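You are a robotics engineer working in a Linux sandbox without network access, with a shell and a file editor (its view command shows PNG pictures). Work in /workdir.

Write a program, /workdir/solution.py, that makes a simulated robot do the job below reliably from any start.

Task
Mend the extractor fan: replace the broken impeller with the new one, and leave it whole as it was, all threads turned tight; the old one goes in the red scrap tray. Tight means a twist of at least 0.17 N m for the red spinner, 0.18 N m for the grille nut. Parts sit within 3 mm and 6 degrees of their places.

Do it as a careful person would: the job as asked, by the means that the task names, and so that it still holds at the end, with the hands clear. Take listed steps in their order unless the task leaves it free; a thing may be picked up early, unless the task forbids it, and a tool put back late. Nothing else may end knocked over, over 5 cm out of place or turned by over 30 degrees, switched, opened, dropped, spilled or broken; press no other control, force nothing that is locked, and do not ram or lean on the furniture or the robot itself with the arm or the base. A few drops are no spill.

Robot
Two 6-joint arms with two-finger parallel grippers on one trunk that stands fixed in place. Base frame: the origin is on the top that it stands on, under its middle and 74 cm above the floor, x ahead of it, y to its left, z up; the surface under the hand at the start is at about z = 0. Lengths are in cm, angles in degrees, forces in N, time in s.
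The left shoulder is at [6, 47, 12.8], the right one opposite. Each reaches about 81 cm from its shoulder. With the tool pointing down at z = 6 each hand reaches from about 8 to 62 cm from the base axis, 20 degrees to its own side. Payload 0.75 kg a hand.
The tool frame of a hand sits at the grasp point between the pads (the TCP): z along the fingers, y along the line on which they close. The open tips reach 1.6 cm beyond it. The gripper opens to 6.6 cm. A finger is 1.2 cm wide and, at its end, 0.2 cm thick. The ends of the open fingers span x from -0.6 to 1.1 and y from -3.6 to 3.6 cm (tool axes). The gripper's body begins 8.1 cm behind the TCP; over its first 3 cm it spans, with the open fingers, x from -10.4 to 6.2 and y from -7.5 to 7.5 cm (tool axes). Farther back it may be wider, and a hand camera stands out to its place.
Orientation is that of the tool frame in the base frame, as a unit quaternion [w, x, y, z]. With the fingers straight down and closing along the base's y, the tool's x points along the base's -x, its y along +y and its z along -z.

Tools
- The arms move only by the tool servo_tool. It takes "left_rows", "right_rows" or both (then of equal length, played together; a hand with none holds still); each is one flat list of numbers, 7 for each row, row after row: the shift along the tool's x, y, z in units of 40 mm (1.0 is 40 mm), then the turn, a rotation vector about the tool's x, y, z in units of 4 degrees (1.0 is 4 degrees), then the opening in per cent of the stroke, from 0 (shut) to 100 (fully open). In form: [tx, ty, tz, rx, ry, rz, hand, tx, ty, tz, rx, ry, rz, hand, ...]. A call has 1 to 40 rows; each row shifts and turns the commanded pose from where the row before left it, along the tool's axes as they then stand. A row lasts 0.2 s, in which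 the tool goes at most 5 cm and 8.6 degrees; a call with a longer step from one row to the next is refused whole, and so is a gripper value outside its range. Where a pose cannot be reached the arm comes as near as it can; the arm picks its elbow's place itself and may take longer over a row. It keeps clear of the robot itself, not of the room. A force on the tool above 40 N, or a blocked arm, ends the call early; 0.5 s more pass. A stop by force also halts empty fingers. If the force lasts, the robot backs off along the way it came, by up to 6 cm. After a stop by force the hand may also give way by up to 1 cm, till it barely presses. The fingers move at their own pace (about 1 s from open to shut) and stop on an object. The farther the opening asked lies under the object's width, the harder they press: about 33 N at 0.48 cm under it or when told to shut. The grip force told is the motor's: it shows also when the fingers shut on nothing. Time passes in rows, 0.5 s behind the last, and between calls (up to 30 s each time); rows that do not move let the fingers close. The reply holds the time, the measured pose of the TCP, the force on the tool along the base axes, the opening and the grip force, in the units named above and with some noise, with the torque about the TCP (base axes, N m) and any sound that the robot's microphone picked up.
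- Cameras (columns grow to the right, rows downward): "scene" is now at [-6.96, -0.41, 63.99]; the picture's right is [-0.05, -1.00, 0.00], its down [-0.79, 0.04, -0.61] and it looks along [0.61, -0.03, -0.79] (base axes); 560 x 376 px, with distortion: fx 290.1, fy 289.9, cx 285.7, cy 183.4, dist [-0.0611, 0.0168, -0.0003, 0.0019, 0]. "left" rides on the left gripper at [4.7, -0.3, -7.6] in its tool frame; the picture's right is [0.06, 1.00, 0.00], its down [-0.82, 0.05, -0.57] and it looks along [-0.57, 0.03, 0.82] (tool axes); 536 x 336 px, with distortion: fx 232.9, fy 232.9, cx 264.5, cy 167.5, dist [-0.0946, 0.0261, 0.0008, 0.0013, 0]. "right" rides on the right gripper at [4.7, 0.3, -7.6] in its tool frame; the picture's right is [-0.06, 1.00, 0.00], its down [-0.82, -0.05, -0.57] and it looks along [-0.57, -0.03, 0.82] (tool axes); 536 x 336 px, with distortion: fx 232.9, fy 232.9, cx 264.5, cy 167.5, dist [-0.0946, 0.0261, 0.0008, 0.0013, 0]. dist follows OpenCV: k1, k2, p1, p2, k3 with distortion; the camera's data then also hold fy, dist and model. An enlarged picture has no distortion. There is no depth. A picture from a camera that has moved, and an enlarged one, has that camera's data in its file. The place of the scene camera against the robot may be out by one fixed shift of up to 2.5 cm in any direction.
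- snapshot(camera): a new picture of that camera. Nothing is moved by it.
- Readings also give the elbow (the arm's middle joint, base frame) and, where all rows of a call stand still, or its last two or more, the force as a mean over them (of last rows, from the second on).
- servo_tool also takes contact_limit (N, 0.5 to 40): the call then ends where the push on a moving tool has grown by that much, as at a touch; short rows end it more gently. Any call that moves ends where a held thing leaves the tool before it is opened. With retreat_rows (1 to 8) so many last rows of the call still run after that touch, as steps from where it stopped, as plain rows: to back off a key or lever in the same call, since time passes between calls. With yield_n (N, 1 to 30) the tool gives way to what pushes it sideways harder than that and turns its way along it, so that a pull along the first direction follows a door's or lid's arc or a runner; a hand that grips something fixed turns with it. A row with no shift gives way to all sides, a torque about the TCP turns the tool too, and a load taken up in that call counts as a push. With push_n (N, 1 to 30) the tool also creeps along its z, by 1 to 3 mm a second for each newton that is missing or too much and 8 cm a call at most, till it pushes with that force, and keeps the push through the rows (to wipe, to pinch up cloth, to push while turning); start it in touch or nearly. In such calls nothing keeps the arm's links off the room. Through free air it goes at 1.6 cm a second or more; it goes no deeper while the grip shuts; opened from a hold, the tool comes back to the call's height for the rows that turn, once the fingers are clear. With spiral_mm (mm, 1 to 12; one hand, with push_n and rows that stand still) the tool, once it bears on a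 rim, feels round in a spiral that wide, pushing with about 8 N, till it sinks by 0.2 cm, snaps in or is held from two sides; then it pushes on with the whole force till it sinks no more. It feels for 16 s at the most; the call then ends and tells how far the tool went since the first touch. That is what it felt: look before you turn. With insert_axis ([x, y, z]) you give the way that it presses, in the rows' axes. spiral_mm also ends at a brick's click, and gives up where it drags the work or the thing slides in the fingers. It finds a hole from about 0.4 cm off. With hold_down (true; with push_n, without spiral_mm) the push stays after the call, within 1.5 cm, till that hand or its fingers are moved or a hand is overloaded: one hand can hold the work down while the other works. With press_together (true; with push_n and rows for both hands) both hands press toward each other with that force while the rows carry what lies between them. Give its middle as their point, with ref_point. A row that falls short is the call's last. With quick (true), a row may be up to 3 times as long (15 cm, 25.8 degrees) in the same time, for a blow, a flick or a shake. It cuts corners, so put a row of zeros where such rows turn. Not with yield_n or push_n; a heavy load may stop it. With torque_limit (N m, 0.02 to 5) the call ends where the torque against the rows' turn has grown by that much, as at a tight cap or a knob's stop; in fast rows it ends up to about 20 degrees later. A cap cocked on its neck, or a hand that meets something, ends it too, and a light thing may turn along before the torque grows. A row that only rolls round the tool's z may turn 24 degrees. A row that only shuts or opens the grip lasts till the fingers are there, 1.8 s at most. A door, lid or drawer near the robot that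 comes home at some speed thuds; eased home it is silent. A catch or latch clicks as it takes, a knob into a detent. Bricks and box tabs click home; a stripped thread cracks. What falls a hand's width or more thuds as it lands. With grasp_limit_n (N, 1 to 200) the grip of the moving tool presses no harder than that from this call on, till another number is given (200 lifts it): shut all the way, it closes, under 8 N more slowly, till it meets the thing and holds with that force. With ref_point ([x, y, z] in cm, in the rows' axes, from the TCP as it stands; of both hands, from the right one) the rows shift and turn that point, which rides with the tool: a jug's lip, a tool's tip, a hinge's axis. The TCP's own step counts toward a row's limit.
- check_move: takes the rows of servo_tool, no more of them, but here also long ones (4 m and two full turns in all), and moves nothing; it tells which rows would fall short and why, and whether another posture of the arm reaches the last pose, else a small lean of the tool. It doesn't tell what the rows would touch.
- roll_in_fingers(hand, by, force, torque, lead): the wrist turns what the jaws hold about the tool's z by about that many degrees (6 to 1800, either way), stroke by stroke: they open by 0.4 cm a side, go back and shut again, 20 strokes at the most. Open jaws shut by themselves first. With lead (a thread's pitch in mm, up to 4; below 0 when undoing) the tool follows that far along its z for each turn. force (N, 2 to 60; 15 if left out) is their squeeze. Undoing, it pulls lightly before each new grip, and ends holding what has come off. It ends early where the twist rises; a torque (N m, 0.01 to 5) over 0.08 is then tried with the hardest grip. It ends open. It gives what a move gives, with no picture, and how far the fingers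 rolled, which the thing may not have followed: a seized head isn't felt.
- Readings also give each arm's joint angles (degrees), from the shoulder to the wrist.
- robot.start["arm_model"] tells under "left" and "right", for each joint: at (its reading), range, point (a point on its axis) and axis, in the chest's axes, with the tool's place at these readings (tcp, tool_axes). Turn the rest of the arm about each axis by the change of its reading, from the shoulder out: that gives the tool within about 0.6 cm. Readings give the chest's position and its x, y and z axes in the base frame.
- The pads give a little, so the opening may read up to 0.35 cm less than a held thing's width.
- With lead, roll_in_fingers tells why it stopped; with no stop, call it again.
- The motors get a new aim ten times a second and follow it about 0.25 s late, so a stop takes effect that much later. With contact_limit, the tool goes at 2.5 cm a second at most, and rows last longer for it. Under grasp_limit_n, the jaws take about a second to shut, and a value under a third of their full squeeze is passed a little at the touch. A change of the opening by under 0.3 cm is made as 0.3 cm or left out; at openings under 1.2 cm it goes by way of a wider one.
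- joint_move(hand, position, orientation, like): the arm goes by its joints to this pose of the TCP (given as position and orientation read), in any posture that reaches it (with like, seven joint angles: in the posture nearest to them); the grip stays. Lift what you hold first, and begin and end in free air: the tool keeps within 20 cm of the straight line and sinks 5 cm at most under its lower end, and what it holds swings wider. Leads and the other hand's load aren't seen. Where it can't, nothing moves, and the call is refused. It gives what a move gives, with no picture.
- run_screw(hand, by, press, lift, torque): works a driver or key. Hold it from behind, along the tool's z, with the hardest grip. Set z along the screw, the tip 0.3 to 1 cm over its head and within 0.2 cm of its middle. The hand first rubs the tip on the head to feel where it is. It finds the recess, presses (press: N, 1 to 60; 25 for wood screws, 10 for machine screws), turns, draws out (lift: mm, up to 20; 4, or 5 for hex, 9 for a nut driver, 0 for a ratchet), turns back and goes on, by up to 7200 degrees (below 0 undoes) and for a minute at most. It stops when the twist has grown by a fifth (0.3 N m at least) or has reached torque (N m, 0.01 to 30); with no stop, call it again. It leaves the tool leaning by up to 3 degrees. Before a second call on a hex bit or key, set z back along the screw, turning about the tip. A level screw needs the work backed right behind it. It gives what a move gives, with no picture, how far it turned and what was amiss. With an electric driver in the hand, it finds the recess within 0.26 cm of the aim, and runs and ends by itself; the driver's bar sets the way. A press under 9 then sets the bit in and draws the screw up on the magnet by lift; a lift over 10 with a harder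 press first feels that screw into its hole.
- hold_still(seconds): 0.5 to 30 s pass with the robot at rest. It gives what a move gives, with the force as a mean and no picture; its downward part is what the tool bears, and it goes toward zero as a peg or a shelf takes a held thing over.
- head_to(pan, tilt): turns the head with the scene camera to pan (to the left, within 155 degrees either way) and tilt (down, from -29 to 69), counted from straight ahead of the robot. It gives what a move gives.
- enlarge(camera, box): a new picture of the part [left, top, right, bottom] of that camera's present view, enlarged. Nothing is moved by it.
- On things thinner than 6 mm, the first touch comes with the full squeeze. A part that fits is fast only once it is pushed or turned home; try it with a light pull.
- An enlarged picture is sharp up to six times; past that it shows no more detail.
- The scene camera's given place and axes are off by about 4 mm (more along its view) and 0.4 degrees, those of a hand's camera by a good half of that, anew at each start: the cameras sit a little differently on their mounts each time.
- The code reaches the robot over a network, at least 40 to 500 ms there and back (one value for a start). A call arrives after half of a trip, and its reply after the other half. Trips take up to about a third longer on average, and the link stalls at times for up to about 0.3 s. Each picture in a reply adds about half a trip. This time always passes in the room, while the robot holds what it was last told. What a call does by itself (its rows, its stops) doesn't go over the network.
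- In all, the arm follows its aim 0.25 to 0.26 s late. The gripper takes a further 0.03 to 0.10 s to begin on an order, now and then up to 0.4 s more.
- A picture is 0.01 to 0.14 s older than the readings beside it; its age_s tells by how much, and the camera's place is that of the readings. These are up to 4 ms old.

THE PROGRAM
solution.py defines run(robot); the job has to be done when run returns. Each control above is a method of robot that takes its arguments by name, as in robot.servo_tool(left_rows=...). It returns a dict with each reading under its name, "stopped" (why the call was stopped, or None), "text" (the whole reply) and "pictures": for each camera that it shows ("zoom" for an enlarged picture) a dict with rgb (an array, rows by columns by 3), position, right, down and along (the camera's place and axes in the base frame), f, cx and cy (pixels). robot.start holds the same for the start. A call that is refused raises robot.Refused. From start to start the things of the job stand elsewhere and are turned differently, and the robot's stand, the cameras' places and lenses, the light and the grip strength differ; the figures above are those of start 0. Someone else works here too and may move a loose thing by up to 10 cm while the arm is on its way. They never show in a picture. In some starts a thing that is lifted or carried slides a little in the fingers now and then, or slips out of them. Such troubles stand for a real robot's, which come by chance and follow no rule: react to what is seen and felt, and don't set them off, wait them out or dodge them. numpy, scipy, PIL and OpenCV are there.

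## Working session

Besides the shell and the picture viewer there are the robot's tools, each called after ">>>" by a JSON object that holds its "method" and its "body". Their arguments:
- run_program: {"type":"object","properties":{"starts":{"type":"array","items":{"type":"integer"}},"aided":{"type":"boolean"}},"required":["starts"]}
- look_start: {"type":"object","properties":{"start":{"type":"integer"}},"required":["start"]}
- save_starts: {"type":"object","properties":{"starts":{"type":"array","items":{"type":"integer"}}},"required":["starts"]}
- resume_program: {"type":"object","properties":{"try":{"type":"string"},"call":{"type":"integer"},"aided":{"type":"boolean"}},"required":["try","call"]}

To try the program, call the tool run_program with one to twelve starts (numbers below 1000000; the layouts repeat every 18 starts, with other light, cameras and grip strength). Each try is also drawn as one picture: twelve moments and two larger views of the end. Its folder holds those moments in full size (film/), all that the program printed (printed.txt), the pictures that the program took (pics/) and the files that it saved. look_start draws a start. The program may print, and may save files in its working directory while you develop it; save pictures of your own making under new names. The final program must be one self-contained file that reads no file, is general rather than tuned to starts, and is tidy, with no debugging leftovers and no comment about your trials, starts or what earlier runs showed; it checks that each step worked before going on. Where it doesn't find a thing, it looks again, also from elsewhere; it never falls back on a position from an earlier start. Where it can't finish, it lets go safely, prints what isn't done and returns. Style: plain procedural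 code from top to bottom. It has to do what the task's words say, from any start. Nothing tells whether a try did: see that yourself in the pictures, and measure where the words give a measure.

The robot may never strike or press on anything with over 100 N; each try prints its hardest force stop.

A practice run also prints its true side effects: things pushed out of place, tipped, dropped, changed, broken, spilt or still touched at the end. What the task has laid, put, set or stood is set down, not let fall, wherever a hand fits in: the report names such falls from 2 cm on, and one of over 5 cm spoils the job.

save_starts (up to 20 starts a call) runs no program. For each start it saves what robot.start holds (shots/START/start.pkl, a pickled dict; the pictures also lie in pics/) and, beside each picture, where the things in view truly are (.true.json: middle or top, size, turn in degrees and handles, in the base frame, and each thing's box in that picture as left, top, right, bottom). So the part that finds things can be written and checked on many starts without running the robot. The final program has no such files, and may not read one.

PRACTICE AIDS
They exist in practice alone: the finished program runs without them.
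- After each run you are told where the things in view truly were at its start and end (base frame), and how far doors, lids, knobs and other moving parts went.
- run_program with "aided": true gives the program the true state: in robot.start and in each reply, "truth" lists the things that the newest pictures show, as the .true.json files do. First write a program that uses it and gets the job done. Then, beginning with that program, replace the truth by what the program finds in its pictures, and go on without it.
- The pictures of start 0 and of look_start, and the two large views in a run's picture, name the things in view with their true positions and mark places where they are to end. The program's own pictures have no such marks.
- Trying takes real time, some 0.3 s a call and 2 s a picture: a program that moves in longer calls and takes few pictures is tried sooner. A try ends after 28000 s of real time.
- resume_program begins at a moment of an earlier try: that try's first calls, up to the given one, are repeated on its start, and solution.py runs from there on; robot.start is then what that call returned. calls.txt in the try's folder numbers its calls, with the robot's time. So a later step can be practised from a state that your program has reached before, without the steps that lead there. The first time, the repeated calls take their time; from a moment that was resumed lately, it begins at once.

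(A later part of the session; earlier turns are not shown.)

```bash
cd /workdir; cat parts/c_vision.py parts/d_models.py
```

```text
# ---------------------------------------------------------------- pictures

def camera_pose(view, x):
    """The true pose of a picture's camera for the calibration x."""
    own = x[SLOT[view.camera]]
    if view.camera == 'scene':
        return frame(own[:3]) @ view.read @ frame(R=rot(own[3:]))
    return forward(view.camera, view.q + own[:6])[0] @ twist(own[6:]) @ S.arm[view.camera].mount


def read_pose(picture):
    axes = np.transpose([picture['right'], picture['down'], picture['along']])
    return frame(picture['position'], Rotation.from_matrix(axes).as_matrix())


def lens(hand):
    """The pose of a hand's camera in its tool frame."""
    return twist(S.x[SLOT[hand]][6:]) @ S.arm[hand].mount


def make_view(camera, picture):
    view = SimpleNamespace(camera=camera, rgb=picture['rgb'], dist=picture.get('dist'), read=read_pose(picture),
                           focal=np.array([picture['f'], picture.get('fy', picture['f'])]),
                           centre=np.array([picture['cx'], picture['cy']]),
                           hidden=np.zeros(picture['rgb'].shape[:2], bool), images={})
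    if camera != 'scene':
        arm = S.arm[camera]
        view.q, view.gap = inverse(camera, view.read @ inv(arm.mount), arm.q), gap(camera)
        if view.q is None:
            view.q = arm.q
        hide(view, inv(lens(camera)), finger_hulls(view.gap))
    view.pose = camera_pose(view, S.x)
    return view


def look(camera):
    return make_view(camera, S.robot.snapshot(camera=camera)['pictures'][camera])


def closer(view, point, radius):
    """An enlarged picture of what lies round a point of this view."""
    rows, columns = view.hidden.shape
    half = radius * view.focal[0] / max(apply(inv(view.pose), point)[2], 3)
    half = np.clip(half, rows / 12, rows / 2 - 1) * np.array([columns / rows, 1])
    middle = np.clip(project(view, point), half, [columns, rows] - half)
    box = [int(v) for v in np.r_[middle - half, middle + half]]
    return make_view(view.camera, S.robot.enlarge(camera=view.camera, box=box)['pictures']['zoom'])


def seen_from(view, T):
    """The same view with all poses told in the frame T."""
    return altered(view, pose=inv(T) @ view.pose)


def pixels(view, points):
    """Camera-frame points to pixels."""
    z = np.maximum(points[..., 2], 0.5)
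    x, y = points[..., 0] / z, points[..., 1] / z
    if view.dist is not None:
        k1, k2, p1, p2, _ = view.dist
        r2 = np.minimum(x * x + y * y, 2.5)
        s = 1 + k1 * r2 + k2 * r2 * r2
        x, y = x * s + 2 * p1 * x * y + p2 * (r2 + 2 * x * x), y * s + p1 * (r2 + 2 * y * y) + 2 * p2 * x * y
    return np.stack([x, y], -1) * view.focal + view.centre


def project(view, points):
    return pixels(view, apply(inv(view.pose), points))


def sample(image, uv, how=cv2.INTER_LINEAR):
    uv = np.asarray(uv, np.float32)
    return cv2.remap(image, uv[..., 0], uv[..., 1], how, borderMode=cv2.BORDER_REPLICATE)


def image_of(view, channel):
    """The picture in colour with its shadows lifted, or one colour's strength as darkness."""
    if channel not in view.images:
        rgb = cv2.GaussianBlur(view.rgb.astype(np.float32), (0, 0), 0.6 if view.dist is not None else 1.0)
        if channel == 'plain':
            image = 255 * ((rgb + 8) / 263) ** 0.7
        else:
            r, g, b = np.moveaxis(rgb / (rgb.sum(2, keepdims=True) + 30), 2, 0)
            strength = {'red': r - np.maximum(g, b), 'blue': b - r, 'tan': np.minimum(r, g + 0.05) - b}[channel]
            image = np.dstack([-300 * strength] * 3)
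        view.images[channel] = np.ascontiguousarray(image, np.float32)
    return view.images[channel]


def finger_hulls(opening):
    """Generous outlines of the two fingers in the tool frame."""
    y = opening / 2
    return [np.array([[-0.35, y - 0.1, 1.7], [0.9, y - 0.1, 1.7], [0.9, y + 0.4, 1.7], [-0.35, y + 0.4, 1.7],
                      [-1.4, y - 0.1, -4], [1.7, y - 0.1, -4], [2.1, y + 3.4, -4], [-1.4, y + 3.4, -4],
                      [0.9, y + 4.5, -3.3], [-1.8, y - 0.1, -7], [-1.8, y + 4.5, -7]]) * [1, side, 1]
            for side in (1, -1)]


def hide(view, M, hulls, margin=2):
    """Marks what these convex bodies cover; M takes them to the camera frame."""
    covered = np.zeros(view.hidden.shape, np.uint8)
    for hull in hulls:
        cv2.fillConvexPoly(covered, cv2.convexHull(np.round(pixels(view, apply(M, hull))).astype(np.int32)), 1)
    view.hidden = view.hidden | (cv2.dilate(covered, np.ones((2 * margin + 1,) * 2, np.uint8)) > 0)


def visible(view, uv):
    rows, columns = view.hidden.shape
    at = np.clip(np.round(uv).astype(int), 0, [columns - 1, rows - 1])
    return np.all((uv > 3) & (uv < [columns - 4, rows - 4]), -1) & ~view.hidden[at[..., 1], at[..., 0]]


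# ---------------------------------------------------------------- fitting edge models
# A model is a function of the eye's place that gives rows of edge samples: the place, the edge's
# direction, and the direction of its darker side, which is zero where either side may be darker.

LOOSELY = (1, 1, 1, 8, 8, 8)            # how little the pose of a leaning thing is trusted


def straight(a, b, dark=(0, 0, 0), step=0.25):
    a, b = np.array(a, float), np.array(b, float)
    count = max(1, int(np.linalg.norm(b - a) / step))
    places = a + np.outer((np.arange(count) + 0.5) / count, b - a)
    return np.hstack([places, np.tile(np.r_[unit(b - a), dark], (count, 1))])


def circle(radius, z, dark=0, count=60, first=0.0, last=360.0):
    """A level circle or arc; dark is -1 if its inside is the darker side."""
    angle = np.radians(first + (last - first) * (np.arange(count) + 0.5) / count)
    out = np.stack([np.cos(angle), np.sin(angle), 0 * angle], 1)
    return np.hstack([out * radius + [0, 0, z], np.cross([0, 0, 1], out), dark * out])


def edge_pixels(view, M, edges):
    uv = pixels(view, apply(M, edges[:, :3]))
    along = pixels(view, apply(M, edges[:, :3] + 0.02 * edges[:, 3:6])) - uv
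    along /= np.linalg.norm(along, axis=1, keepdims=True) + 1e-9
    across = along[:, ::-1] * [-1, 1]
    dark = pixels(view, apply(M, edges[:, :3] + 0.02 * edges[:, 6:9])) - uv
    return uv, along, across * np.where((across * dark).sum(1) < 0, -1, 1)[:, None]


def find_edges(image, uv, along, across, either, span, faint):
    """Offset and strength of the best step near each sample."""
    offset = np.arange(-span - 1, span + 1.01, 0.5)
    track = uv[:, None] + offset[:, None] * across[:, None]
    profile = sum(sample(image, track + k * along[:, None], cv2.INTER_CUBIC) for k in (-1, 0, 1)) / 3
    fall, offset = profile[:, :-2] - profile[:, 2:], offset[1:-1]
    fall = np.where(either[:, None], np.sqrt(np.square(fall).mean(2)), fall.mean(2))
    peak = (fall[:, 1:-1] >= fall[:, :-2]) & (fall[:, 1:-1] >= fall[:, 2:])
    rated = (fall / (np.abs(fall) + max(6, 1.5 * faint)) * np.exp(-0.5 * (offset / span) ** 2))[:, 1:-1]
    i, j = np.arange(len(uv)), np.argmax(np.where(peak, rated, -1e9), 1) + 1
    a, b, c = fall[i, j - 1], fall[i, j], fall[i, j + 1]
    return offset[j] + 0.25 * np.clip((a - c) / np.minimum(a - 2 * b + c, -1e-6), -1, 1), b * peak[i, j - 1]


def refine(view, kind, pose, spread, slack=0.3):
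    """Fits a kind's edges to the picture, from a pose that is trusted to within spread
    (along and about its own axes) and whose edges lie within slack of the true ones."""
    image, prior = image_of(view, kind.channel), np.diag(1 / np.square(spread))
    M = first = inv(view.pose) @ pose
    scale = view.focal[0] / np.linalg.norm(apply(M, [0, 0, kind.height]))
    fine = max(kind.blur, kind.rough * scale)
    for span in np.geomspace(max(4 * fine, slack * scale), 2.5 * fine, 5):
        edges = kind.edges(inv(M)[:3, 3])
        uv, along, across = edge_pixels(view, M, edges)
        seen = visible(view, uv)
        if seen.sum() < max(12, 0.15 * len(seen)):
            return SimpleNamespace(M=first, pose=pose, share=0.0, seen=0.0)
        edges, uv, along, across = edges[seen], uv[seen], along[seen], across[seen]
        offset, strength = find_edges(image, uv, along, across, ~edges[:, 6:].any(1), span, kind.faint)
        found = strength > kind.faint
        J = jacobian(lambda v: (pixels(view, apply(M @ twist(v), edges[:, :3])) * across).sum(1), 6)
        drift, weight = untwist(inv(M) @ first), found / fine ** 2
        for _ in range(5):
            information = J.T @ (J * weight[:, None])
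            step = np.linalg.solve(information + prior, J.T @ (weight * offset) + prior @ drift)
            weight = found / (1 + ((offset - J @ step) / (span / 5)) ** 2) / fine ** 2
        M = M @ twist(step)
    good = found & (np.abs(offset - J @ step) < fine)
    return SimpleNamespace(M=M, pose=view.pose @ M, share=good.mean(), seen=seen.mean(), information=information,
                           uv=uv, good=good)


def match(view, kind, pose, spread, slack):
    """The same from several beginnings: a thing may be turned by a part of its pattern, and a knob's rims lie close together."""
    ray = unit(apply(pose, kind.height * UP) - view.pose[:3, 3])
    along = unit(ray - pose[:3, 2] * (ray @ pose[:3, 2]))
    shifts = [0 * ray] + ([0.3 * ray, -0.3 * ray, 0.25 * along, -0.25 * along] if kind.travel else [])
    fits = [refine(view, kind, frame(shift) @ pose @ level(0, 0, 0, phase), spread, slack)
            for phase in kind.phases for shift in shifts]
    return max(fits, key=lambda fit: fit.share)


def scan(view, kind, middle, reach, yaws=(0,), keep=5):
    """Level poses within reach of middle at which a kind's edges show best, each with its votes."""
    eye, top = view.pose[:3, 3], middle[2] + kind.height
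    pitch = max(kind.grain, 0.7 * np.linalg.norm(eye - [middle[0], middle[1], top]) / view.focal[0])
    inner, border = int(reach / pitch) + 1, int((kind.radius + 0.8 * kind.height) / pitch) + 2
    cells = np.moveaxis(np.mgrid[-inner - border:inner + border + 1, -inner - border:inner + border + 1], 0, -1)
    uv = project(view, np.dstack([middle[:2] + pitch * cells, np.full(cells.shape[:2], top)]))
    density = view.focal[0] * pitch / np.linalg.norm(eye - [middle[0], middle[1], top])
    flat = sample(cv2.GaussianBlur(image_of(view, 'red' if kind.colour == 'red' else 'plain'), (0, 0), max(0.6, 0.8 * density)), uv)
    slope = np.stack([cv2.Sobel(flat, -1, 0, 1), cv2.Sobel(flat, -1, 1, 0)], -1) / 8
    slope *= (visible(view, uv) / (np.sqrt(np.square(slope).sum(3).mean(2)) + kind.faint))[..., None, None]
    gx, gy = slope[..., 0], slope[..., 1]
    fields = [field.mean(2).astype(np.float32) for field in (gx, gy, gx * gx - gy * gy, 2 * gx * gy)]
    guesses = []
    for yaw in yaws:
        T = level(middle[0], middle[1], middle[2], yaw)
        edges = kind.edges(apply(inv(T), eye))
        sight = apply(T, edges[:, :3]) - eye
        at = np.round(((eye + sight * ((top - eye[2]) / sight[:, 2:]))[:, :2] - middle[:2]) / pitch).astype(int)
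        dx, dy = (edges[:, 6:9] @ T[:3, :3].T)[:, :2].T
        tx, ty = (edges[:, 3:6] @ T[:3, :3].T)[:, :2].T * ~edges[:, 6:].any(1)
        votes = 0
        for field, weights in zip(fields, (-dx, -dy, ty * ty - tx * tx, -2 * tx * ty)):
            if weights.any():
                kernel = np.zeros((2 * border + 1,) * 2, np.float32)
                np.add.at(kernel, tuple(np.clip(at + border, 0, 2 * border).T), weights)
                votes = votes + cv2.matchTemplate(field, kernel, cv2.TM_CCORR)
        votes = votes / len(edges)
        votes[np.linalg.norm(cells[border:-border, border:-border], axis=2) > inner] = -1
        peaks = np.argwhere(votes >= cv2.dilate(votes, np.ones((7, 7), np.uint8)))
        for cell in peaks[np.argsort(-votes[tuple(peaks.T)])[:keep]]:
            guesses.append((votes[tuple(cell)], frame(np.r_[pitch * (cell - inner), 0]) @ T))
    return sorted(guesses, key=lambda guess: -guess[0])[:keep]


def coloured(view, kind, pose):
    """Whether the thing's top has its kind's colour."""
    uv = project(view, apply(pose, kind.patch))
    uv = uv[visible(view, uv)]
    if kind.colour is None or len(uv) == 0:
        return kind.colour is None
    strength = {name: -np.median(sample(image_of(view, name)[..., 0], uv[None])) / 300 for name in COLOURS}
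    if kind.colour == 'black':
        return strength['red'] < COLOURS['red'] and strength['blue'] < COLOURS['blue']
    return strength[kind.colour] > COLOURS[kind.colour]


def best_of(view, kind, fits):
    fits = [fit for fit in fits if fit.share > kind.enough and coloured(view, kind, fit.pose)]
    return max(fits, key=lambda fit: fit.share ** 3 * fit.seen, default=None)


def search(view, kind, middle, reach, yaws=(0,), spread=(1, 1, 0.2, 0.5, 0.5, 6), heights=(0,), keep=5):
    """The best fit of a kind that stands within reach of middle, or None."""
    guesses = [T for dz in heights for _, T in scan(view, kind, middle + dz * UP, reach, yaws, keep)]
    return best_of(view, kind, [match(view, kind, T, spread, 3 * kind.grain) for T in guesses])


def hunt(view, kind, middle, reach):
    """The best fit of a kind that lies within reach of middle at any height and leans any way, or None."""
    eye, guesses = view.pose[:3, 3], []
    coarse = altered(kind, grain=max(kind.grain, kind.radius / 18))
    leans = [rot(lean * np.array([np.cos(way), np.sin(way), 0]))
             for lean in (0, 15, 30, 45) for way in np.linspace(0, 2 * np.pi, max(1, lean // 3), endpoint=False)]
    for R in leans:
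        for part_way in np.geomspace(0.55, 1.15, 13):
            F = frame(eye + part_way * (middle - eye), R)
            found = scan(seen_from(view, F), coarse, np.zeros(3), reach, [0] if kind.round else range(0, 90, 10), 2)
            guesses += [(votes, F @ T) for votes, T in found if -1 < (F @ T)[2, 3] < 12]
    blur = coarse.grain * view.focal[0] / np.linalg.norm(middle - eye)
    blurred = altered(view, rgb=cv2.GaussianBlur(view.rgb, (0, 0), 0.8 * blur), images={})
    fits = []
    for _, T in sorted(guesses, key=lambda guess: -guess[0])[:40]:
        T = refine(blurred, altered(kind, rough=coarse.grain / 4), T, LOOSELY, 2.5 * coarse.grain).pose
        fits += [match(view, kind, T @ level(0, 0, 0, turn), LOOSELY, 3 * kind.grain) for turn in (0, 90)]
    return best_of(view, kind, fits)


# ---------------------------------------------------------------- what the things look like

COLOURS = {'red': 0.13, 'blue': 0.1, 'tan': 0.08}       # from this strength on a thing has the colour


def box(length, width, x=0.0, y=0.0):
    return np.array([[x + a * length / 2, y + b * width / 2, 0] for a, b in ((1, 1), (-1, 1), (-1, -1), (1, -1))])


def disc(radius, x=0.0, y=0.0):
    return circle(radius, 0, count=24)[:, :3] + [x, y, 0]


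def polygon_edges(corners, z, step):
    return [straight(a + z * UP, b + z * UP, step=step) for a, b in zip(corners, np.roll(corners, 1, 0))]


def square_edges(eye, half, top, bottom, dark, spared=0.0):
    """A square box's outline: its upper edge, or its lower one where the side shows."""
    edges, end = [], half - 0.3
    for side in (1, -1):
        z = top if side * eye[0] < half else bottom
        edges.append(straight([half * side, -end, z], [half * side, end, z], [side * dark, 0, 0]))
        z = top if side * eye[1] < half else bottom
        edges += [straight([a, half * side, z], [b, half * side, z], [0, side * dark, 0])
                  for a, b in ((-end, -spared), (spared, end))]
    return edges


def slot_edges(eye, z):
    edges = []
    for x in 0.9356 * np.arange(-6, 7):
        away = 1 if eye[0] < x else -1
        edges += [straight([x - 0.155 * away, 2 * side, z], [x - 0.155 * away, 5 * side, z], [away, 0, 0], 0.5)
                  for side in (1, -1)]
    return edges


def closed_edges(eye):
    return np.vstack(square_edges(eye, 7.5, 9.6, 6.8, 1, 2.5) + slot_edges(eye, 9.59))


def flange_edges(eye):
    return np.vstack(square_edges(eye, 7.5, 7.2, 6.8, 1, 1.0))


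def open_edges(eye):
    return np.vstack([flange_edges(eye), circle(4.65, 7.2, -1, 140)])


def grille_edges(eye):
    return np.vstack(square_edges(eye, 7.5, 2.4, 0, 1) + slot_edges(eye, 2.39))


def filter_edges(eye):
    ribs = [straight(np.r_[along * 1.8 + aside, 0.5], np.r_[along * 4.6 + aside, 0.5], step=0.3)
            for along in np.array([[1, 0], [-1, 0], [0, 1], [0, -1]]) for aside in np.outer([0.175, -0.175], along[::-1])]
    return np.vstack([circle(5.48, 0.5, count=80), circle(4.8, 0.5)] + ribs + polygon_edges(box(2.6, 1.3), 1.87, 0.1))


def fluted(radius, flutes, z, first, last):
    """An arc of a knob's wavy rim."""
    angle = np.radians(np.arange(first, last, 4.0))
    here, there = [(radius - 0.032 * (1 - np.cos(flutes * a))) * np.array([np.cos(a), np.sin(a), 0 * a])
                   for a in (angle, angle + 1e-3)]
    return np.hstack([here.T + z * UP, ((there - here) / np.linalg.norm(there - here, axis=0)).T, 0 * here.T])


def nut_edges(eye):
    facing = heading(eye)
    return np.vstack([fluted(1.315, 12, 1.34, facing + 80, facing + 280), fluted(1.315, 12, 0.32, facing - 75, facing + 75),
                      circle(0.3, 1.43, count=12)])


def spinner_edges(eye):
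    facing = heading(eye)
    return np.vstack([fluted(1.22, 10, 1.27, facing + 80, facing + 280), fluted(1.22, 10, 0.08, facing - 75, facing + 75),
                      circle(1.035, 1.53, count=24)])


def stud_edges(eye):
    return np.vstack([circle(0.195, 1.2, count=40), circle(0.29, 1.1, count=12, first=heading(eye) + 100, last=heading(eye) + 260)])


def hub_edges(eye):
    return np.vstack([circle(1.58, 2.6), circle(0.44, 2.6, -1, 30)])


def board_edges(eye):
    return np.vstack(polygon_edges(box(28, 72), 0.75, 0.8))


def tray_edges(eye):
    return np.vstack(square_edges(eye, 6.3, 2.2, 0.6, -1))


def finger_edges(opening):
    edges = []
    for side in (1, -1):
        y = side * opening / 2
        edges += [straight([0, y, TIP], [0.6, y, TIP], [0, side, 0], 0.05),
                  straight([-0.229, y, 1.2], [-0.513, y, -0.5], [1, 0, 0], 0.1),
                  straight([0.846, y + 0.294 * side, 1.3], [1.108, y + 0.954 * side, -0.1], [-1, 0, 0], 0.1)]
    return np.vstack(edges)


def kind_of(edges, outline, height, **more):
    """A kind of thing, with its origin under its middle.

    To see it: the channel that shows its edges, its colour and where it has it (patch), the grain of a search,
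    the turns that look alike (phases), how far its edges may be off (rough in cm, blur in pixels), how faint they may be,
    and the share of them that is enough where it is expected, or sure where it is not.
    To handle it: the TCP's height in a grip, the width that is gripped, whether that may be at any heading (round),
    and how far above its resting place on the fan it meets its stud, shaft or ring (entry).
    To screw it: how far it rises on its thread (travel), the push on it, and the step of its tightening (notch).
    """
    traits = dict(channel='plain', colour=None, patch=np.zeros((1, 3)), grain=0.15, phases=(0,), rough=0.02, blur=0.8,
                  faint=4.0, enough=0.7, sure=0.75, round=False, travel=0.0, radius=np.linalg.norm(outline, axis=1).max())
    return SimpleNamespace(edges=edges, outline=outline, height=height, **{**traits, **more})


CLOSED_FAN = kind_of(closed_edges, box(15, 15), 9.6)
FILTERED_FAN = kind_of(flange_edges, box(15, 15), 7.2, enough=0.6)
OPEN_FAN = kind_of(open_edges, box(15, 15), 7.2, enough=0.6)
STUD = kind_of(stud_edges, disc(0.3), 1.2, grain=0.02, rough=0.012)
BOARD = kind_of(board_edges, box(28, 72), 0.75, grain=0.35, rough=0.3, enough=0.5)
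TRAY = kind_of(tray_edges, box(13, 13), 2.2, channel='red', colour='red', patch=disc(5), grain=0.25, rough=0.25,
               enough=0.6, sure=0.6, grip=2.2)
GRILLE = kind_of(grille_edges, box(15, 15), 2.4, enough=0.6, sure=0.87, grip=4.2, width=1.72, entry=1.6)
FILTER = kind_of(filter_edges, disc(5.5), 0.5, colour='black', patch=disc(3), phases=(0, 90), rough=0.06, blur=1.2,
                 faint=2.0, enough=0.55, sure=0.68, grip=2.3, width=1.29, entry=0.5)
NUT = kind_of(nut_edges, disc(1.3), 1.4, colour='black', patch=disc(0.7) + 1.4 * UP, grain=0.1, phases=(0, 7.5, 15, 22.5),
              rough=0.03, faint=2.0, enough=0.62, sure=0.78, round=True, grip=1.8, width=2.4, entry=0.6,
              travel=0.6, push=0.0, notch=6.0)
SPINNER = kind_of(spinner_edges, disc(1.2), 1.5, colour='red', patch=disc(0.6) + 1.5 * UP, grain=0.1, phases=(0, 9, 18, 27),
                  rough=0.03, enough=0.62, sure=0.68, round=True, grip=1.9, width=2.2, entry=0.85,
                  travel=0.3, push=12.0, notch=3.0)
OLD_IMPELLER, NEW_IMPELLER = [kind_of(hub_edges, disc(4.4), 2.6, colour=colour, patch=disc(1) + 2.6 * UP, grain=0.1,
                                      rough=0.04, blur=1.2, enough=0.65, sure=0.68, round=True, grip=3.1, width=3.08, entry=3.75)
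                              for colour in ('tan', 'blue')]
```

```bash
cd /workdir; cat parts/e_calib.py parts/f_map.py
```

```text
# ---------------------------------------------------------------- the fan as the reference for arms and cameras

def fan(x=None):
    """The fan's pose: its origin lies on the table under its middle, its studs along y."""
    px, py, yaw = (S.x if x is None else x)[SLOT['fan']]
    return level(px, py, 0, yaw)


def setup_calibration():
    """Joint offsets and camera mount of each arm, the scene camera's shift and turn, the fan's place."""
    arm = [2.0, 1.0, 1.0, 3.0, 3.0, 3.0, 0.3, 0.3, 0.4, 0.25, 0.25, 0.25]
    S.x = np.zeros(33)
    S.P = np.diag(np.square(arm + arm + [1.3, 1.3, 1.3, 0.4, 0.4, 0.4] + [50, 50, 90]))


def absorb(residual, noise):
    """Iterated Kalman update; residual(x) is zero for a calibration that explains a measurement."""
    x = S.x
    for _ in range(3):
        H = jacobian(lambda v: residual(x + v), len(x))
        gain = S.P @ H.T @ np.linalg.inv(H @ S.P @ H.T + noise)
        x = S.x - gain @ (residual(x) + H @ (S.x - x))
    S.x, S.P = x, S.P - gain @ H @ S.P
    S.P = (S.P + S.P.T) / 2


def absorb_fan(view, fit, moved=True):
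    """The fan stands loose, so its place is taken as new unless nothing has come near it."""
    if moved:
        S.x[SLOT['fan']] += np.r_[miss(fit.pose, fan())[:2], wrap(yaw_of(fit.pose) - yaw_of(fan()))]
        S.P[SLOT['fan'], SLOT['fan']] += np.diag(np.square([1.0, 1.0, 8.0]))
    noise = np.linalg.inv(fit.information * 2 + 1e-3 * np.eye(6))
    lever = jacobian(lambda v: untwist(inv(fit.M) @ twist(v) @ fit.M), 6)
    noise += lever @ np.diag(np.square([0.04] * 3 + [0.08] * 3)) @ lever.T
    absorb(lambda x: untwist(inv(fit.M) @ inv(camera_pose(view, x)) @ fan(x)), noise)
    view.pose = camera_pose(view, S.x)


def absorb_fingers(hand, views):
    """The open fingers, seen against changing backgrounds, tell how the camera sits on the hand."""
    view = altered(views[-1], pose=lens(hand), rgb=np.percentile([v.rgb for v in views], 75, axis=0), images={},
                   hidden=np.zeros_like(views[-1].hidden))
    fingers = kind_of(lambda eye: finger_edges(view.gap), box(1, 1), TIP, faint=12.0)
    fit = refine(view, fingers, np.eye(4), [1, 1, 1, 0.01, 0.01, 0.01], 0.6)
    fit = refine(view, fingers, fit.pose, [1, 1, 1, 0.01, 0.01, 0.01], 0.2)
    if fit.share < 0.6:
        raise Trouble('the %s camera does not show its fingers' % hand)
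    tips, mount = [0.3, 0, TIP], S.arm[hand].mount
    absorb(lambda x: apply(inv(twist(x[SLOT[hand]][6:]) @ mount), tips) - apply(fit.M, tips), 0.03 ** 2 * np.eye(3))


def fan_kind():
    return CLOSED_FAN if S.grille.seated else FILTERED_FAN if S.filter.seated else OPEN_FAN


def note_fan(fit):
    S.x[SLOT['fan']] = *apply(fit.pose, fan_kind().height * UP)[:2], yaw_of(fit.pose)


def fit_fan(view, reach, turn, spread=(1, 1, 0.3, 0.6, 0.6, 6), heights=(0,)):
    return search(view, fan_kind(), fan()[:3, 3], reach, yaw_of(fan()) + np.arange(-turn, turn + 1, 3), spread, heights)


def seek_fan(view):
    """Looks for the fan in a picture that shows all of it: where it was, or else round about."""
    near = fit_fan(view, 2, 12)
    if near and near.share > 0.87:
        return near
    fits = [fit for fit in (near, fit_fan(view, 12, 87 if S.grille.seated else 42)) if fit]
    return max(fits, key=lambda fit: fit.share, default=None)


def track_fan(view, pivot):
    """Follows the fan in a close picture, where one slot looks like the next: it may only have turned about pivot."""
    kind, best, rating = fan_kind(), None, 0
    for turn in range(-10, 11, 2):
        fit = refine(view, kind, level(*pivot, turn) @ frame(-pivot) @ fan(), (1, 1, 0.3, 0.6, 0.6, 6))
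        if fit.share > kind.enough and fit.share - abs(turn) / 400 > rating:
            best, rating = fit, fit.share - abs(turn) / 400
    if best:
        note_fan(best)
    return best


def outward(hand, point):
    """The level direction from the shoulder to a point."""
    return unit((point - S.arm[hand].points[1]) * [1, 1, 0])


def viewpoint(hand, target, turn, distance, lean=0.0):
    """A tool pose from which the hand's camera sees target beyond the finger tips; None if out of reach."""
    away = outward(hand, target)
    for more in sorted(range(45, -25, -3), key=abs):
        R = rot((lean + more) * np.cross(away, UP)) @ down(target, heading(away) + turn * SIDE[hand])[:3, :3]
        T = frame(target - R @ (lens(hand)[:3, 3] + distance * np.array([-0.31, 0, 0.95])), R)
        from_base = np.linalg.norm((apply(T, np.vstack(BODY)) - S.arm[hand].points[1])[:, :2], axis=1).min()
        if from_base > 11 and posture(hand, T) is not None:
            return T
    return None


def calibrate(hand):
    """Looks at the closed fan from several sides."""
    views = []
    for turn, distance, lean in ((0, 23, 0), (50, 20, 12), (110, 19, -5), (60, 18, -8), (-10, 18, 14), (-60, 20, 0),
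                                 (20, 24, 20), (-30, 22, -5), (80, 22, 5)):
        T = viewpoint(hand, apply(fan(), [0, 0, 9.6]), turn, distance, lean)
        if T is None or len(views) == 6:
            continue
        move(hand, T, opening=STROKE)
        view = look(hand)
        fit = fit_fan(view, 3 if views else 7, 9, (3, 3, 3, 6, 6, 6), (0, -1.5, 1.5))
        if fit and fit.share > 0.8:
            absorb_fan(view, fit, moved=len(views) > 2 and np.linalg.norm(miss(fit.pose, fan())[:2]) > 1.5)
            views.append(view)
    if len(views) < 4:
        raise Trouble('the %s camera does not find the fan' % hand)
    absorb_fingers(hand, views)


def survey(kind, z, yaws, spread=(1, 1, 0.3, 0.5, 0.5, 6), near=None):
    """Looks for a kind of thing near a point or else all over the table, turning the head if need be."""
    for pan, tilt in ((None, None), (0, 58), (30, 55), (-30, 55), (0, 45), (0, 69)):
        if pan is not None:
            note(S.robot.head_to(pan=pan, tilt=tilt))
        view = look('scene')
        eye, sight = view.pose[:3, 3], view.pose[:3, 2]
        middle, reach = (eye + sight * (z - eye[2]) / sight[2], 42) if near is None else (np.r_[near[:2], z], 20)
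        fit = search(view, kind, middle, reach, yaws, spread, keep=8)
        if fit:
            return view, fit
    raise Trouble('the head camera does not find one of the things')


def surveyed(kind, z, yaws, near=None):
    pose = survey(kind, z, yaws, (1, 1, 0.1, 0.3, 0.3, 6), near)[1].pose
    return level(*pose[:2, 3], z, yaw_of(pose))


# ---------------------------------------------------------------- where there is room

CELL, CORNER = 0.25, np.array([-20.0, -60.0])           # the height map's grid
BOARD_TOP, TRAY_FLOOR = 0.7, 1.1
CLEAR = 13.5                                            # what travels stays above this height
BODY = [np.mgrid[x0:x1:9j, -y:y:11j, z:z:1j].reshape(3, -1).T           # a hand's rail, motor and camera
        for x0, x1, y, z in ((-3, 3, 7.5, -8), (-10.4, -3, 2.3, -8), (3, 6.2, 2.3, -6.8))]


def place(thing):
    return raised(fan() @ thing.seat, thing.rise) if thing.seated else thing.pose


def cells(points):
    return np.clip(np.round((points[..., :2] - CORNER) / CELL).astype(np.int32), 0, [359, 479])


def besides(thing):
    return [other for other in S.parts + [S.tray] if other is not thing]


def height_map(things, reserved=False):
    """How high the furniture, the fan and these things stand; with reserved, also where they are to be put."""
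    here, housing = np.eye(4), frame(fan()[:3, 3]) if reserved else fan()
    blocks = [(S.board, BOARD.outline, BOARD_TOP), (S.board, box(9, 6.5, -6.2, 15.2), 1.5),         # the board's two rails
              (S.board, box(60, 30, 14, 52), 9), (S.board, box(60, 30, 14, -52), 9),                # beyond its ends
              (here, box(12, 120, -15), 1), (here, disc(5.2), 3), (here, disc(3), 70),              # table's edge, the pole
              (housing, box(15, 15), 9.6 if S.grille.seated else 7.7)]
    blocks += [(S.board, box(20, 72, 25 + behind), 3 + 2 * behind) for behind in range(13)]         # the leaning leaflet
    blocks += [(here, disc(10.5, *S.arm[hand].points[1][:2]), 25) for hand in HANDS]
    blocks += [(housing, disc(1.3 if S.grille.seated else 0.4, 0, y), 11) for y in (6.4, -6.4)]
    for thing in things:
        pose = thing.spot if reserved and thing.seated else None if thing.seated or thing.held else thing.pose
        blocks += [] if pose is None else [(pose, thing.kind.outline, pose[2, 3] + thing.kind.grip)]
    heights = np.zeros((360, 480), np.float32)
    for T, outline, height in sorted(blocks, key=lambda block: block[2]):
        cv2.fillConvexPoly(heights, cells(apply(T, outline))[:, ::-1].copy(), float(height))
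    if not S.filter.seated and not reserved:
        cv2.fillConvexPoly(heights, cells(apply(fan(), disc(4.65)))[:, ::-1].copy(), 3.0)
    return heights


def ground(thing, point):
    """The height at which a thing would rest at this point."""
    in_tray = thing is not S.tray and np.abs(apply(inv(S.tray.pose), point)[:2]).max() < 6
    return TRAY_FLOOR if in_tray else height_map([])[tuple(cells(point))]


def grounded(thing, pose):
    return tilt_of(pose) < 7 and abs(pose[2, 3] - ground(thing, pose[:3, 3])) < 2


def aligned(thing, pose, like):
    """A round thing's pose may be taken at any heading: that of like."""
    return pose @ level(0, 0, 0, yaw_of(inv(pose) @ like) if thing.kind.round else 0)


def body_points(opening):
    """The underside of a hand, in its tool frame."""
    fingers = [[x, side * (opening / 2 + 0.2 + 0.47 * up), TIP - up]
               for side in (1, -1) for up in np.arange(0.5, 8, 0.7) for x in (-0.2 - 0.18 * up, 0.7 + 0.18 * up)]
    return np.vstack([fingers] + BODY)


def opening_for(thing):
    return thing.kind.width + 1.4


def easy_yaw(hand, pose):
    return heading(outward(hand, pose[:3, 3])) + 30 * SIDE[hand]


def tool_for(hand, thing, pose, grasp=None, least=-0.3):
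    """The tool's pose for the thing at pose, turned so that the hand has the most room; None if there is none."""
    heights = cv2.dilate(height_map(besides(thing)), np.ones((5, 5), np.uint8))
    body = body_points(opening_for(thing))
    easy = easy_yaw(hand, pose)
    best, rating = None, -np.inf
    for turn in range(-165, 166, 15) if thing.kind.round else [0]:
        T = aligned(thing, pose, level(0, 0, 0, easy + turn)) @ (down(thing.kind.grip * UP, 0) if grasp is None else inv(grasp))
        points = apply(T, body)
        room = (points[:, 2] - heights[tuple(cells(points).T)]).min()
        value = min(room, 1.0) - abs(wrap(yaw_of(T) - easy)) / 400
        if room > least and value > rating and all(posture(hand, raised(T, dz)) is not None for dz in (-1, 3.5)):
            best, rating = T, value
    return best


def free_spots(thing, hands):
    """Level places, clear of all else, where these hands can set the thing down and take it up again; the best first."""
    heights = height_map(besides(thing), reserved=True)
    whole, core = [cv2.fillConvexPoly(np.zeros((81, 81), np.uint8), np.int32(outline[:, :2] / CELL + 40.5), 1)
                   for outline in (thing.kind.outline, thing.kind.outline * min(1, 0.3 + 1.5 / thing.kind.radius))]
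    top = cv2.dilate(heights, whole)
    even = np.uint8((top == cv2.erode(heights, core)) & (top < BOARD_TOP + 0.1))
    room = CELL * cv2.distanceTransform(even, cv2.DIST_L2, 5)
    xy = CORNER + CELL * np.moveaxis(np.indices(heights.shape), 0, -1)
    from_fan = np.linalg.norm(xy - fan()[:2, 3], axis=2)
    cost = from_fan + 6 * np.maximum(0, 17 - from_fan) - 6 * np.minimum(room, 3)
    cost += 25 * (heights > 0) * (thing.kind.colour == 'black')             # black hardly shows on the board
    for hand in hands:
        distance = np.linalg.norm(xy - S.arm[hand].points[1][:2], axis=2)
        cost[(distance < 17) | (distance > 56.5) | ((xy[..., 0] < 13) & (xy[..., 1] * SIDE[hand] < 0))] = np.inf
    cost[(room < 0.9) | (np.linalg.norm(xy, axis=2) < 15)] = np.inf
    for _ in range(60):
        cell = np.unravel_index(np.argmin(cost), cost.shape)
        if np.isinf(cost[cell]):
            break
        poses = [level(*xy[cell], heights[cell], yaw) for yaw in (0, -90 * SIDE[S.main])]
        yield from [pose for pose in poses if all(tool_for(hand, thing, pose, least=0) is not None for hand in hands)][:1]
        cost[np.linalg.norm(xy - xy[cell], axis=2) < 1.5] = np.inf
    raise Trouble('there is no room for the %s' % thing.name)


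def free_spot(thing, hands):
    return next(free_spots(thing, hands))


def within_reach(hand, T):
    """T, leaned about the TCP as far as the arm needs it."""
    axis = np.cross(outward(hand, T[:3, 3]), UP)
    leaned = (frame(T[:3, 3], rot(lean * axis) @ T[:3, :3]) for lean in range(0, 60, 2))
    return next((L for L in leaned if stretch(hand, L) < REACH - 0.3), T)


def aloft(hand, T):
    """T at the height at which the hand, and what it holds, clears all things."""
    held = S.arm[hand].held
    return within_reach(hand, raised(T, max(0, CLEAR + (held.kind.grip if held else TIP) - T[2, 3])))


def travel(hand, goal, opening=None):
    move(hand, aloft(hand, tool(hand)), aloft(hand, goal), within_reach(hand, goal), opening=opening)


def rest(hand):
    goal = down((22, 32 * SIDE[hand], 22), 0)
    if np.abs(miss(goal, tool(hand))).max() > 3:
        travel(hand, goal)
```

```bash
cd /workdir; cat parts/g_handle.py
```

```text
# ---------------------------------------------------------------- finding things

def solid(thing):
    return np.vstack([thing.kind.outline, thing.kind.outline + thing.kind.height * UP])


def view_past(camera):
    """A picture in which the other hand, and what the hands hold, are marked as hidden."""
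    view = look(camera)
    for hand in HANDS:
        M, held = inv(view.pose) @ tool(hand), S.arm[hand].held
        hulls = [] if hand == camera else finger_hulls(gap(hand)) + [np.vstack(BODY)]
        hulls += [apply(held.grasp, solid(held))] if held else []
        hide(view, M, [hull for hull in hulls if apply(M, hull)[:, 2].min() > 2])
    return view


def overlook(hand, target, distance):
    """Pictures of a place from one side after another."""
    for turn, more in ((30, 0), (110, 3), (-50, 3), (30, 10)):
        T = viewpoint(hand, target, turn, distance + more)
        if T is not None:
            travel(hand, T, None if S.arm[hand].held else STROKE)
            yield view_past(hand)


def find_fan(hand):
    """Measures the fan from above, and gives that picture.  If it is gone, the head looks for it."""
    for _ in range(2):
        for view in overlook(hand, apply(fan(), [0, 0, 9]), 21):
            fit = seek_fan(view)
            if fit:
                note_fan(fit)
                return view
        clear_view()
        half = 87 if S.grille.seated else 42
        note_fan(survey(fan_kind(), 0, yaw_of(fan()) + np.arange(-half, half + 1, 3))[1])
    raise Trouble('the fan is not to be found')


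def see_fan(hand):
    """Measures the fan from where the hand is.  None if it is not where it was."""
    return track_fan(view_past(hand), tool(hand)[:3, 3])


def fan_from_head():
    """Where the head sees the fan, which it can do while a wide thing blocks the hand's view."""
    fit = seek_fan(closer(look('scene'), apply(fan(), [0, 0, 7]), 19))
    return fit and fit.pose


def clear_view():
    for hand in HANDS:
        travel(hand, down((24, 46 * SIDE[hand], 30), 0))


def note_place(view, thing, pose, close=False):
    """A thing that lies on the ground is taken as level.  Only a close picture tells its height."""
    if grounded(thing, pose):
        found, ray = pose[:3, 3], apply(pose, thing.kind.height * UP) - view.pose[:3, 3]
        z = found[2] if close else ground(thing, found)
        pose = level(*(found + ray * (z - found[2]) / ray[2]), yaw_of(pose))
    thing.pose = pose


def spy(view, thing, reach, middle=None, close=False):
    """Looks in a picture for a loose thing that lies as flat or as leaning as before, and notes its place."""
    kind = thing.kind
    for other in S.parts:
        if other is not thing and other.kind is kind:
            hide(view, inv(view.pose) @ place(other), [solid(other)])
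    base = thing.pose if middle is None else level(*middle, yaw_of(thing.pose))
    flat = middle is not None or grounded(thing, base)
    yaws = [0] if kind.round else range(-9, 10, 3) if reach < 3 else range(-90, 90, 3)
    fit = search(seen_from(view, base), kind, np.zeros(3), reach, yaws, (1, 1, 0.2, 1, 1, 6) if flat else LOOSELY)
    if fit is None or fit.share < (kind.enough if close else kind.sure):
        return False
    pose = base @ (unturned(fit.pose) if close else fit.pose)
    if flat and not grounded(thing, pose):
        return False
    note_place(view, thing, pose, close)
    return True


def spy_fallen(view, thing):
    """Looks in a picture for a thing that may have fallen onto the fan or against it."""
    fit = hunt(view, thing.kind, thing.pose[:3, 3] * [1, 1, 0], 12)
    if fit is None or fit.share < thing.kind.sure:
        return False
    turned = abs(yaw_of(inv(thing.pose) @ fit.pose)) > 90
    note_place(view, thing, fit.pose @ level(0, 0, 0, 180 * turned))
    return True


def find(hand, thing):
    """Looks for a loose thing where it was, then round about, then all over the table.  False if it has moved."""
    for view in overlook(hand, apply(thing.pose, thing.kind.height * UP), 29 if thing.fallen else 23):
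        if spy(view, thing, 2.5):
            return True
        if spy(view, thing, 14) or thing.fallen and spy_fallen(view, thing):
            return False
    clear_view()
    before, tiles = thing.pose[:3, 3], [np.array([x, y, 0.3]) for x in (2, 20, 38) for y in (-28, 0, 28)]
    for middle in sorted(tiles, key=lambda tile: np.linalg.norm(tile - before)):
        note(S.robot.head_to(pan=float(heading(middle + [30, 0, 0])), tilt=66))
        if spy(closer(look('scene'), middle, 14), thing, 17, middle):
            return np.linalg.norm(thing.pose[:3, 3] - before) < 1
    thing.fallen = thing is not S.tray
    raise Trouble('the %s is not to be found' % thing.name)


def see_filter(hand):
    """The filter's pose in the fan's frame; None if it is not in the fan."""
    view = find_fan(hand)
    fit = search(view, FILTER, place(S.filter)[:3, 3], 1.0, yaw_of(place(S.filter)) + np.arange(-90, 90, 3))
    return fit and inv(fan()) @ fit.pose


def locate(hand, thing):
    """Measures a thing from above.  False if it is not where it was."""
    if not thing.seated:
        return find(hand, thing)
    if thing is S.filter:
        pose = see_filter(hand)
        if pose is not None:
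            thing.seat = level(*thing.seat[:3, 3], yaw_of(pose))
        return pose is not None
    find_fan(hand)
    return True


def sight(hand, thing):
    """Measures a thing from close by, before it is gripped."""
    if thing.seated:
        return see_fan(hand) is not None
    view = look(hand)
    if thing.kind.round:
        view = closer(view, apply(thing.pose, thing.kind.height * UP), 3)
    return spy(view, thing, 1.5, close=True)


def check_hold(hand):
    """Measures how the held thing sits in the fingers.  False if it has slid out of sight or far askew."""
    thing = S.arm[hand].held
    kind = thing.kind
    view = look(hand)
    if kind.round:
        view = closer(view, apply(tool(hand) @ thing.grasp, kind.height * UP * 0.7), 0.9 * kind.width)
    view.pose = inv(thing.grasp) @ lens(hand)
    tilt = 0.5 if kind.round else 3.0
    spread = (0.5, 0.5, 0.15, tilt, tilt, 4)
    fits = [match(view, kind, np.eye(4), spread, slack) for slack in (0.15, 0.4)]
    fit = best_of(view, kind, fits) or search(view, kind, np.zeros(3), 1.2, spread=spread)
    if fit:
        thing.grasp = thing.grasp @ unturned(fit.pose)
    return fit is not None and tilt_of(thing.grasp) < 8


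def see_stud(hand, thing):
    """The pose of a knob's seat, measured past the held knob; None if the fan is not where it was.
    The grille has play on its studs, so a nut's stud is measured by itself."""
    view = view_past(hand)
    housing = track_fan(view, apply(fan(), thing.seat[:3, 3]))
    if housing is None:
        return None
    seat = fan() @ thing.seat
    if thing.kind is NUT:
        at = apply(housing.pose, thing.seat[:3, 3])
        stud = search(closer(view, at + 1.2 * UP, 1.5), STUD, at, 0.35, spread=(1, 1, 0.02, 0.05, 0.05, 1), keep=3)
        seat[:2, 3] = stud.pose[:2, 3] if stud else at[:2]
    return seat


# ---------------------------------------------------------------- taking and putting

def shut(hand, thing):
    stay(hand, 0, 5)
    return abs(gap(hand) - thing.kind.width) < 0.4


def mislay(thing, pose):
    thing.held, thing.seated, thing.fallen, thing.pose = False, False, True, pose


def lose(hand):
    """Notes that the held thing has fallen."""
    thing, S.arm[hand].held = S.arm[hand].held, None
    T = tool(hand) @ thing.grasp
    mislay(thing, level(*T[:2, 3], min(BOARD_TOP, ground(thing, T[:3, 3])), yaw_of(T)))
    raise Dropped('the %s has slipped out of the fingers' % thing.name)


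def release(hand, thing):
    """Takes the load off, opens, and rises clear of the thing."""
    arm = S.arm[hand]
    arm.aim, arm.held, thing.held = arm.q.copy(), None, False
    stay(hand)
    stay(hand, opening_for(thing), 4)
    move(hand, within_reach(hand, raised(tool(hand), 3.0)), step=0.6)


def reach_round(hand, thing):
    """Brings the open fingers round a thing.  False if it was not where it had been seen."""
    if not locate(hand, thing):
        return False
    half_turn = level(0, 0, 0, 180)                             # all parts look the same after it
    if thing.seated and abs(wrap(yaw_of(place(thing)) - easy_yaw(hand, fan()))) > 90:
        thing.seat = thing.seat @ half_turn
    elif not thing.seated and tool_for(hand, thing, thing.pose) is None:
        thing.pose = thing.pose @ half_turn
    goal = tool_for(hand, thing, place(thing))
    if goal is None:
        return False
    travel(hand, backed(goal, 3.0), opening_for(thing))
    thing.unseen = not sight(hand, thing) and not thing.unseen  # a second look from above is trusted alone
    if thing.unseen:
        return False
    goal = aligned(thing, place(thing), goal) @ down(thing.kind.grip * UP, 0)
    settle(hand, backed(goal, 2.2), 0.12, 0.3, 4)
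    if tilt_of(goal) > 3:
        move(hand, goal, step=0.3)
    elif sink(hand, goal) > 0.45:
        move(hand, raised(goal, 3.0), step=0.6)
        return False
    settle(hand, goal, 0.08, 0.15, 4)
    return True


def take(hand, thing):
    """Grips a thing and draws it straight up, off whatever it sits on."""
    if not reach_round(hand, thing):
        return False
    if not (unscrew(hand, thing) if thing.seated and thing.kind.travel else shut(hand, thing)):
        release(hand, thing)
        return False
    T, pose = tool(hand), place(thing)
    thing.grasp = inv(T) @ aligned(thing, pose, T)
    thing.grasp[1, 3] = 0
    height = 1.5 + (thing.seated or thing.fallen) * (3.5 if thing is S.grille else thing.kind.entry)
    S.arm[hand].held, thing.held, thing.seated, thing.pose = thing, True, False, pose
    move(hand, within_reach(hand, raised(T, height)), step=0.35)
    if tilt_of(T) > 5:
        upright = raised(aloft(hand, down(T[:3, 3], yaw_of(T))), 0.5 * thing.kind.radius)
        move(hand, within_reach(hand, frame(upright[:3, 3], T[:3, :3])), within_reach(hand, upright), step=1.0)
    return True


def set_down(hand, thing, pose):
    """Sets the held thing down on a level place.  False if something was in the way."""
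    goal = tool_for(hand, thing, pose, thing.grasp)
    if goal is None:
        return False
    travel(hand, raised(goal, 2.5))
    check_hold(hand)
    goal = level(*pose[:3, 3], yaw_of(goal @ thing.grasp)) @ inv(thing.grasp)
    move(hand, within_reach(hand, raised(goal, 2.1)), step=0.6)
    if sink(hand, raised(goal, -1.4)) > 2.6:
        return False
    T = tool(hand) @ thing.grasp
    thing.pose, thing.fallen = level(*T[:3, 3], yaw_of(T)), False
    release(hand, thing)
    return True


def park(hand, thing, hands=None):
    """Sets the held thing down on the first free place that takes it."""
    return any(set_down(hand, thing, pose) for pose in free_spots(thing, hands or [hand]))


def over_seat(hand, thing):
    """Takes the held thing to above its seat, and gives that seat's pose; None if it cannot be trusted."""
    wide = thing.kind.radius > 2
    if np.linalg.norm((tool(hand) - fan() @ thing.seat)[:2, 3]) > 3:
        move(hand, aloft(hand, tool(hand)))
        seen = fan_from_head() if wide else None
        if seen is not None and np.abs(miss(seen, fan()) / [1.5, 1.5, 9, 9, 9, 8]).max() > 1:
            return None
    goal = tool_for(hand, thing, raised(fan() @ thing.seat, thing.kind.travel), thing.grasp)
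    if goal is None:
        return None
    goal = raised(goal, 11.6 - thing.seat[2, 3]) if wide else raised(goal, 3) @ frame((-1.3, 0, 0))
    if np.linalg.norm((tool(hand) - goal)[:2, 3]) > 3:
        travel(hand, goal)
    elif not wide:
        move(hand, within_reach(hand, goal))
    return fan() @ thing.seat if wide else see_stud(hand, thing)


def mount(hand, thing):
    """Lowers the held thing onto its stud, shaft or ring.  False if it would not go on."""
    kind = thing.kind
    for shift in ((0, 0), (0, 0), (0.14, 0), (-0.14, 0), (0, 0.14), (0, -0.14)):
        seat = over_seat(hand, thing)
        if seat is None or not check_hold(hand):
            return False
        goal = frame(shift + (kind.travel,)) @ aligned(thing, seat, tool(hand) @ thing.grasp) @ inv(thing.grasp)
        move(hand, within_reach(hand, raised(goal, kind.entry + 1.6)), step=0.8)
        hover(hand, raised(goal, kind.entry + 0.25))
        if sink(hand, raised(goal, -0.2)) < 0.48:
            thing.seated, thing.tight, thing.rise = True, False, kind.travel
            release(hand, thing)
            return True
        move(hand, within_reach(hand, raised(goal, kind.entry + 1.5)), step=0.4)
    return False


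def sits_well(hand, thing):
    """The filter's ring is so low that only a picture tells whether the filter lies inside it."""
    if thing is not S.filter:
        return True
    pose = see_filter(hand)
    if pose is not None:
        error = untwist(unturned(inv(thing.seat) @ pose))
        if np.linalg.norm(error[:2]) < 0.27 and abs(error[5]) < 4.5:
            return True
    mislay(thing, place(thing))
    return False


def carry(thing, target, put):
    """Takes a thing and has put(hand, thing) leave it at the pose that target() gives.  Where no hand can do
    that alone, the thing goes by way of a place between the arms; a fallen thing is first laid flat."""
    for _ in range(12):
        takers, putters = [[hand for hand in (S.main, S.helper) if tool_for(hand, thing, pose) is not None] or [S.main]
                           for pose in (place(thing), target())]
        hand = next((hand for hand in takers if hand in putters), takers[0])
        direct = hand in putters and not (thing.fallen and put is mount)
        rest(OTHER[hand])
        if direct and put is mount and thing.kind.radius > 2:
            find_fan(hand)
        try:
            if not take(hand, thing):
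                continue
            if direct and put(hand, thing):
                return hand
            park(hand, thing, [hand] if hand in putters else HANDS)
        except Dropped:
            continue
    raise Trouble('the %s could not be brought to its place' % thing.name)
```

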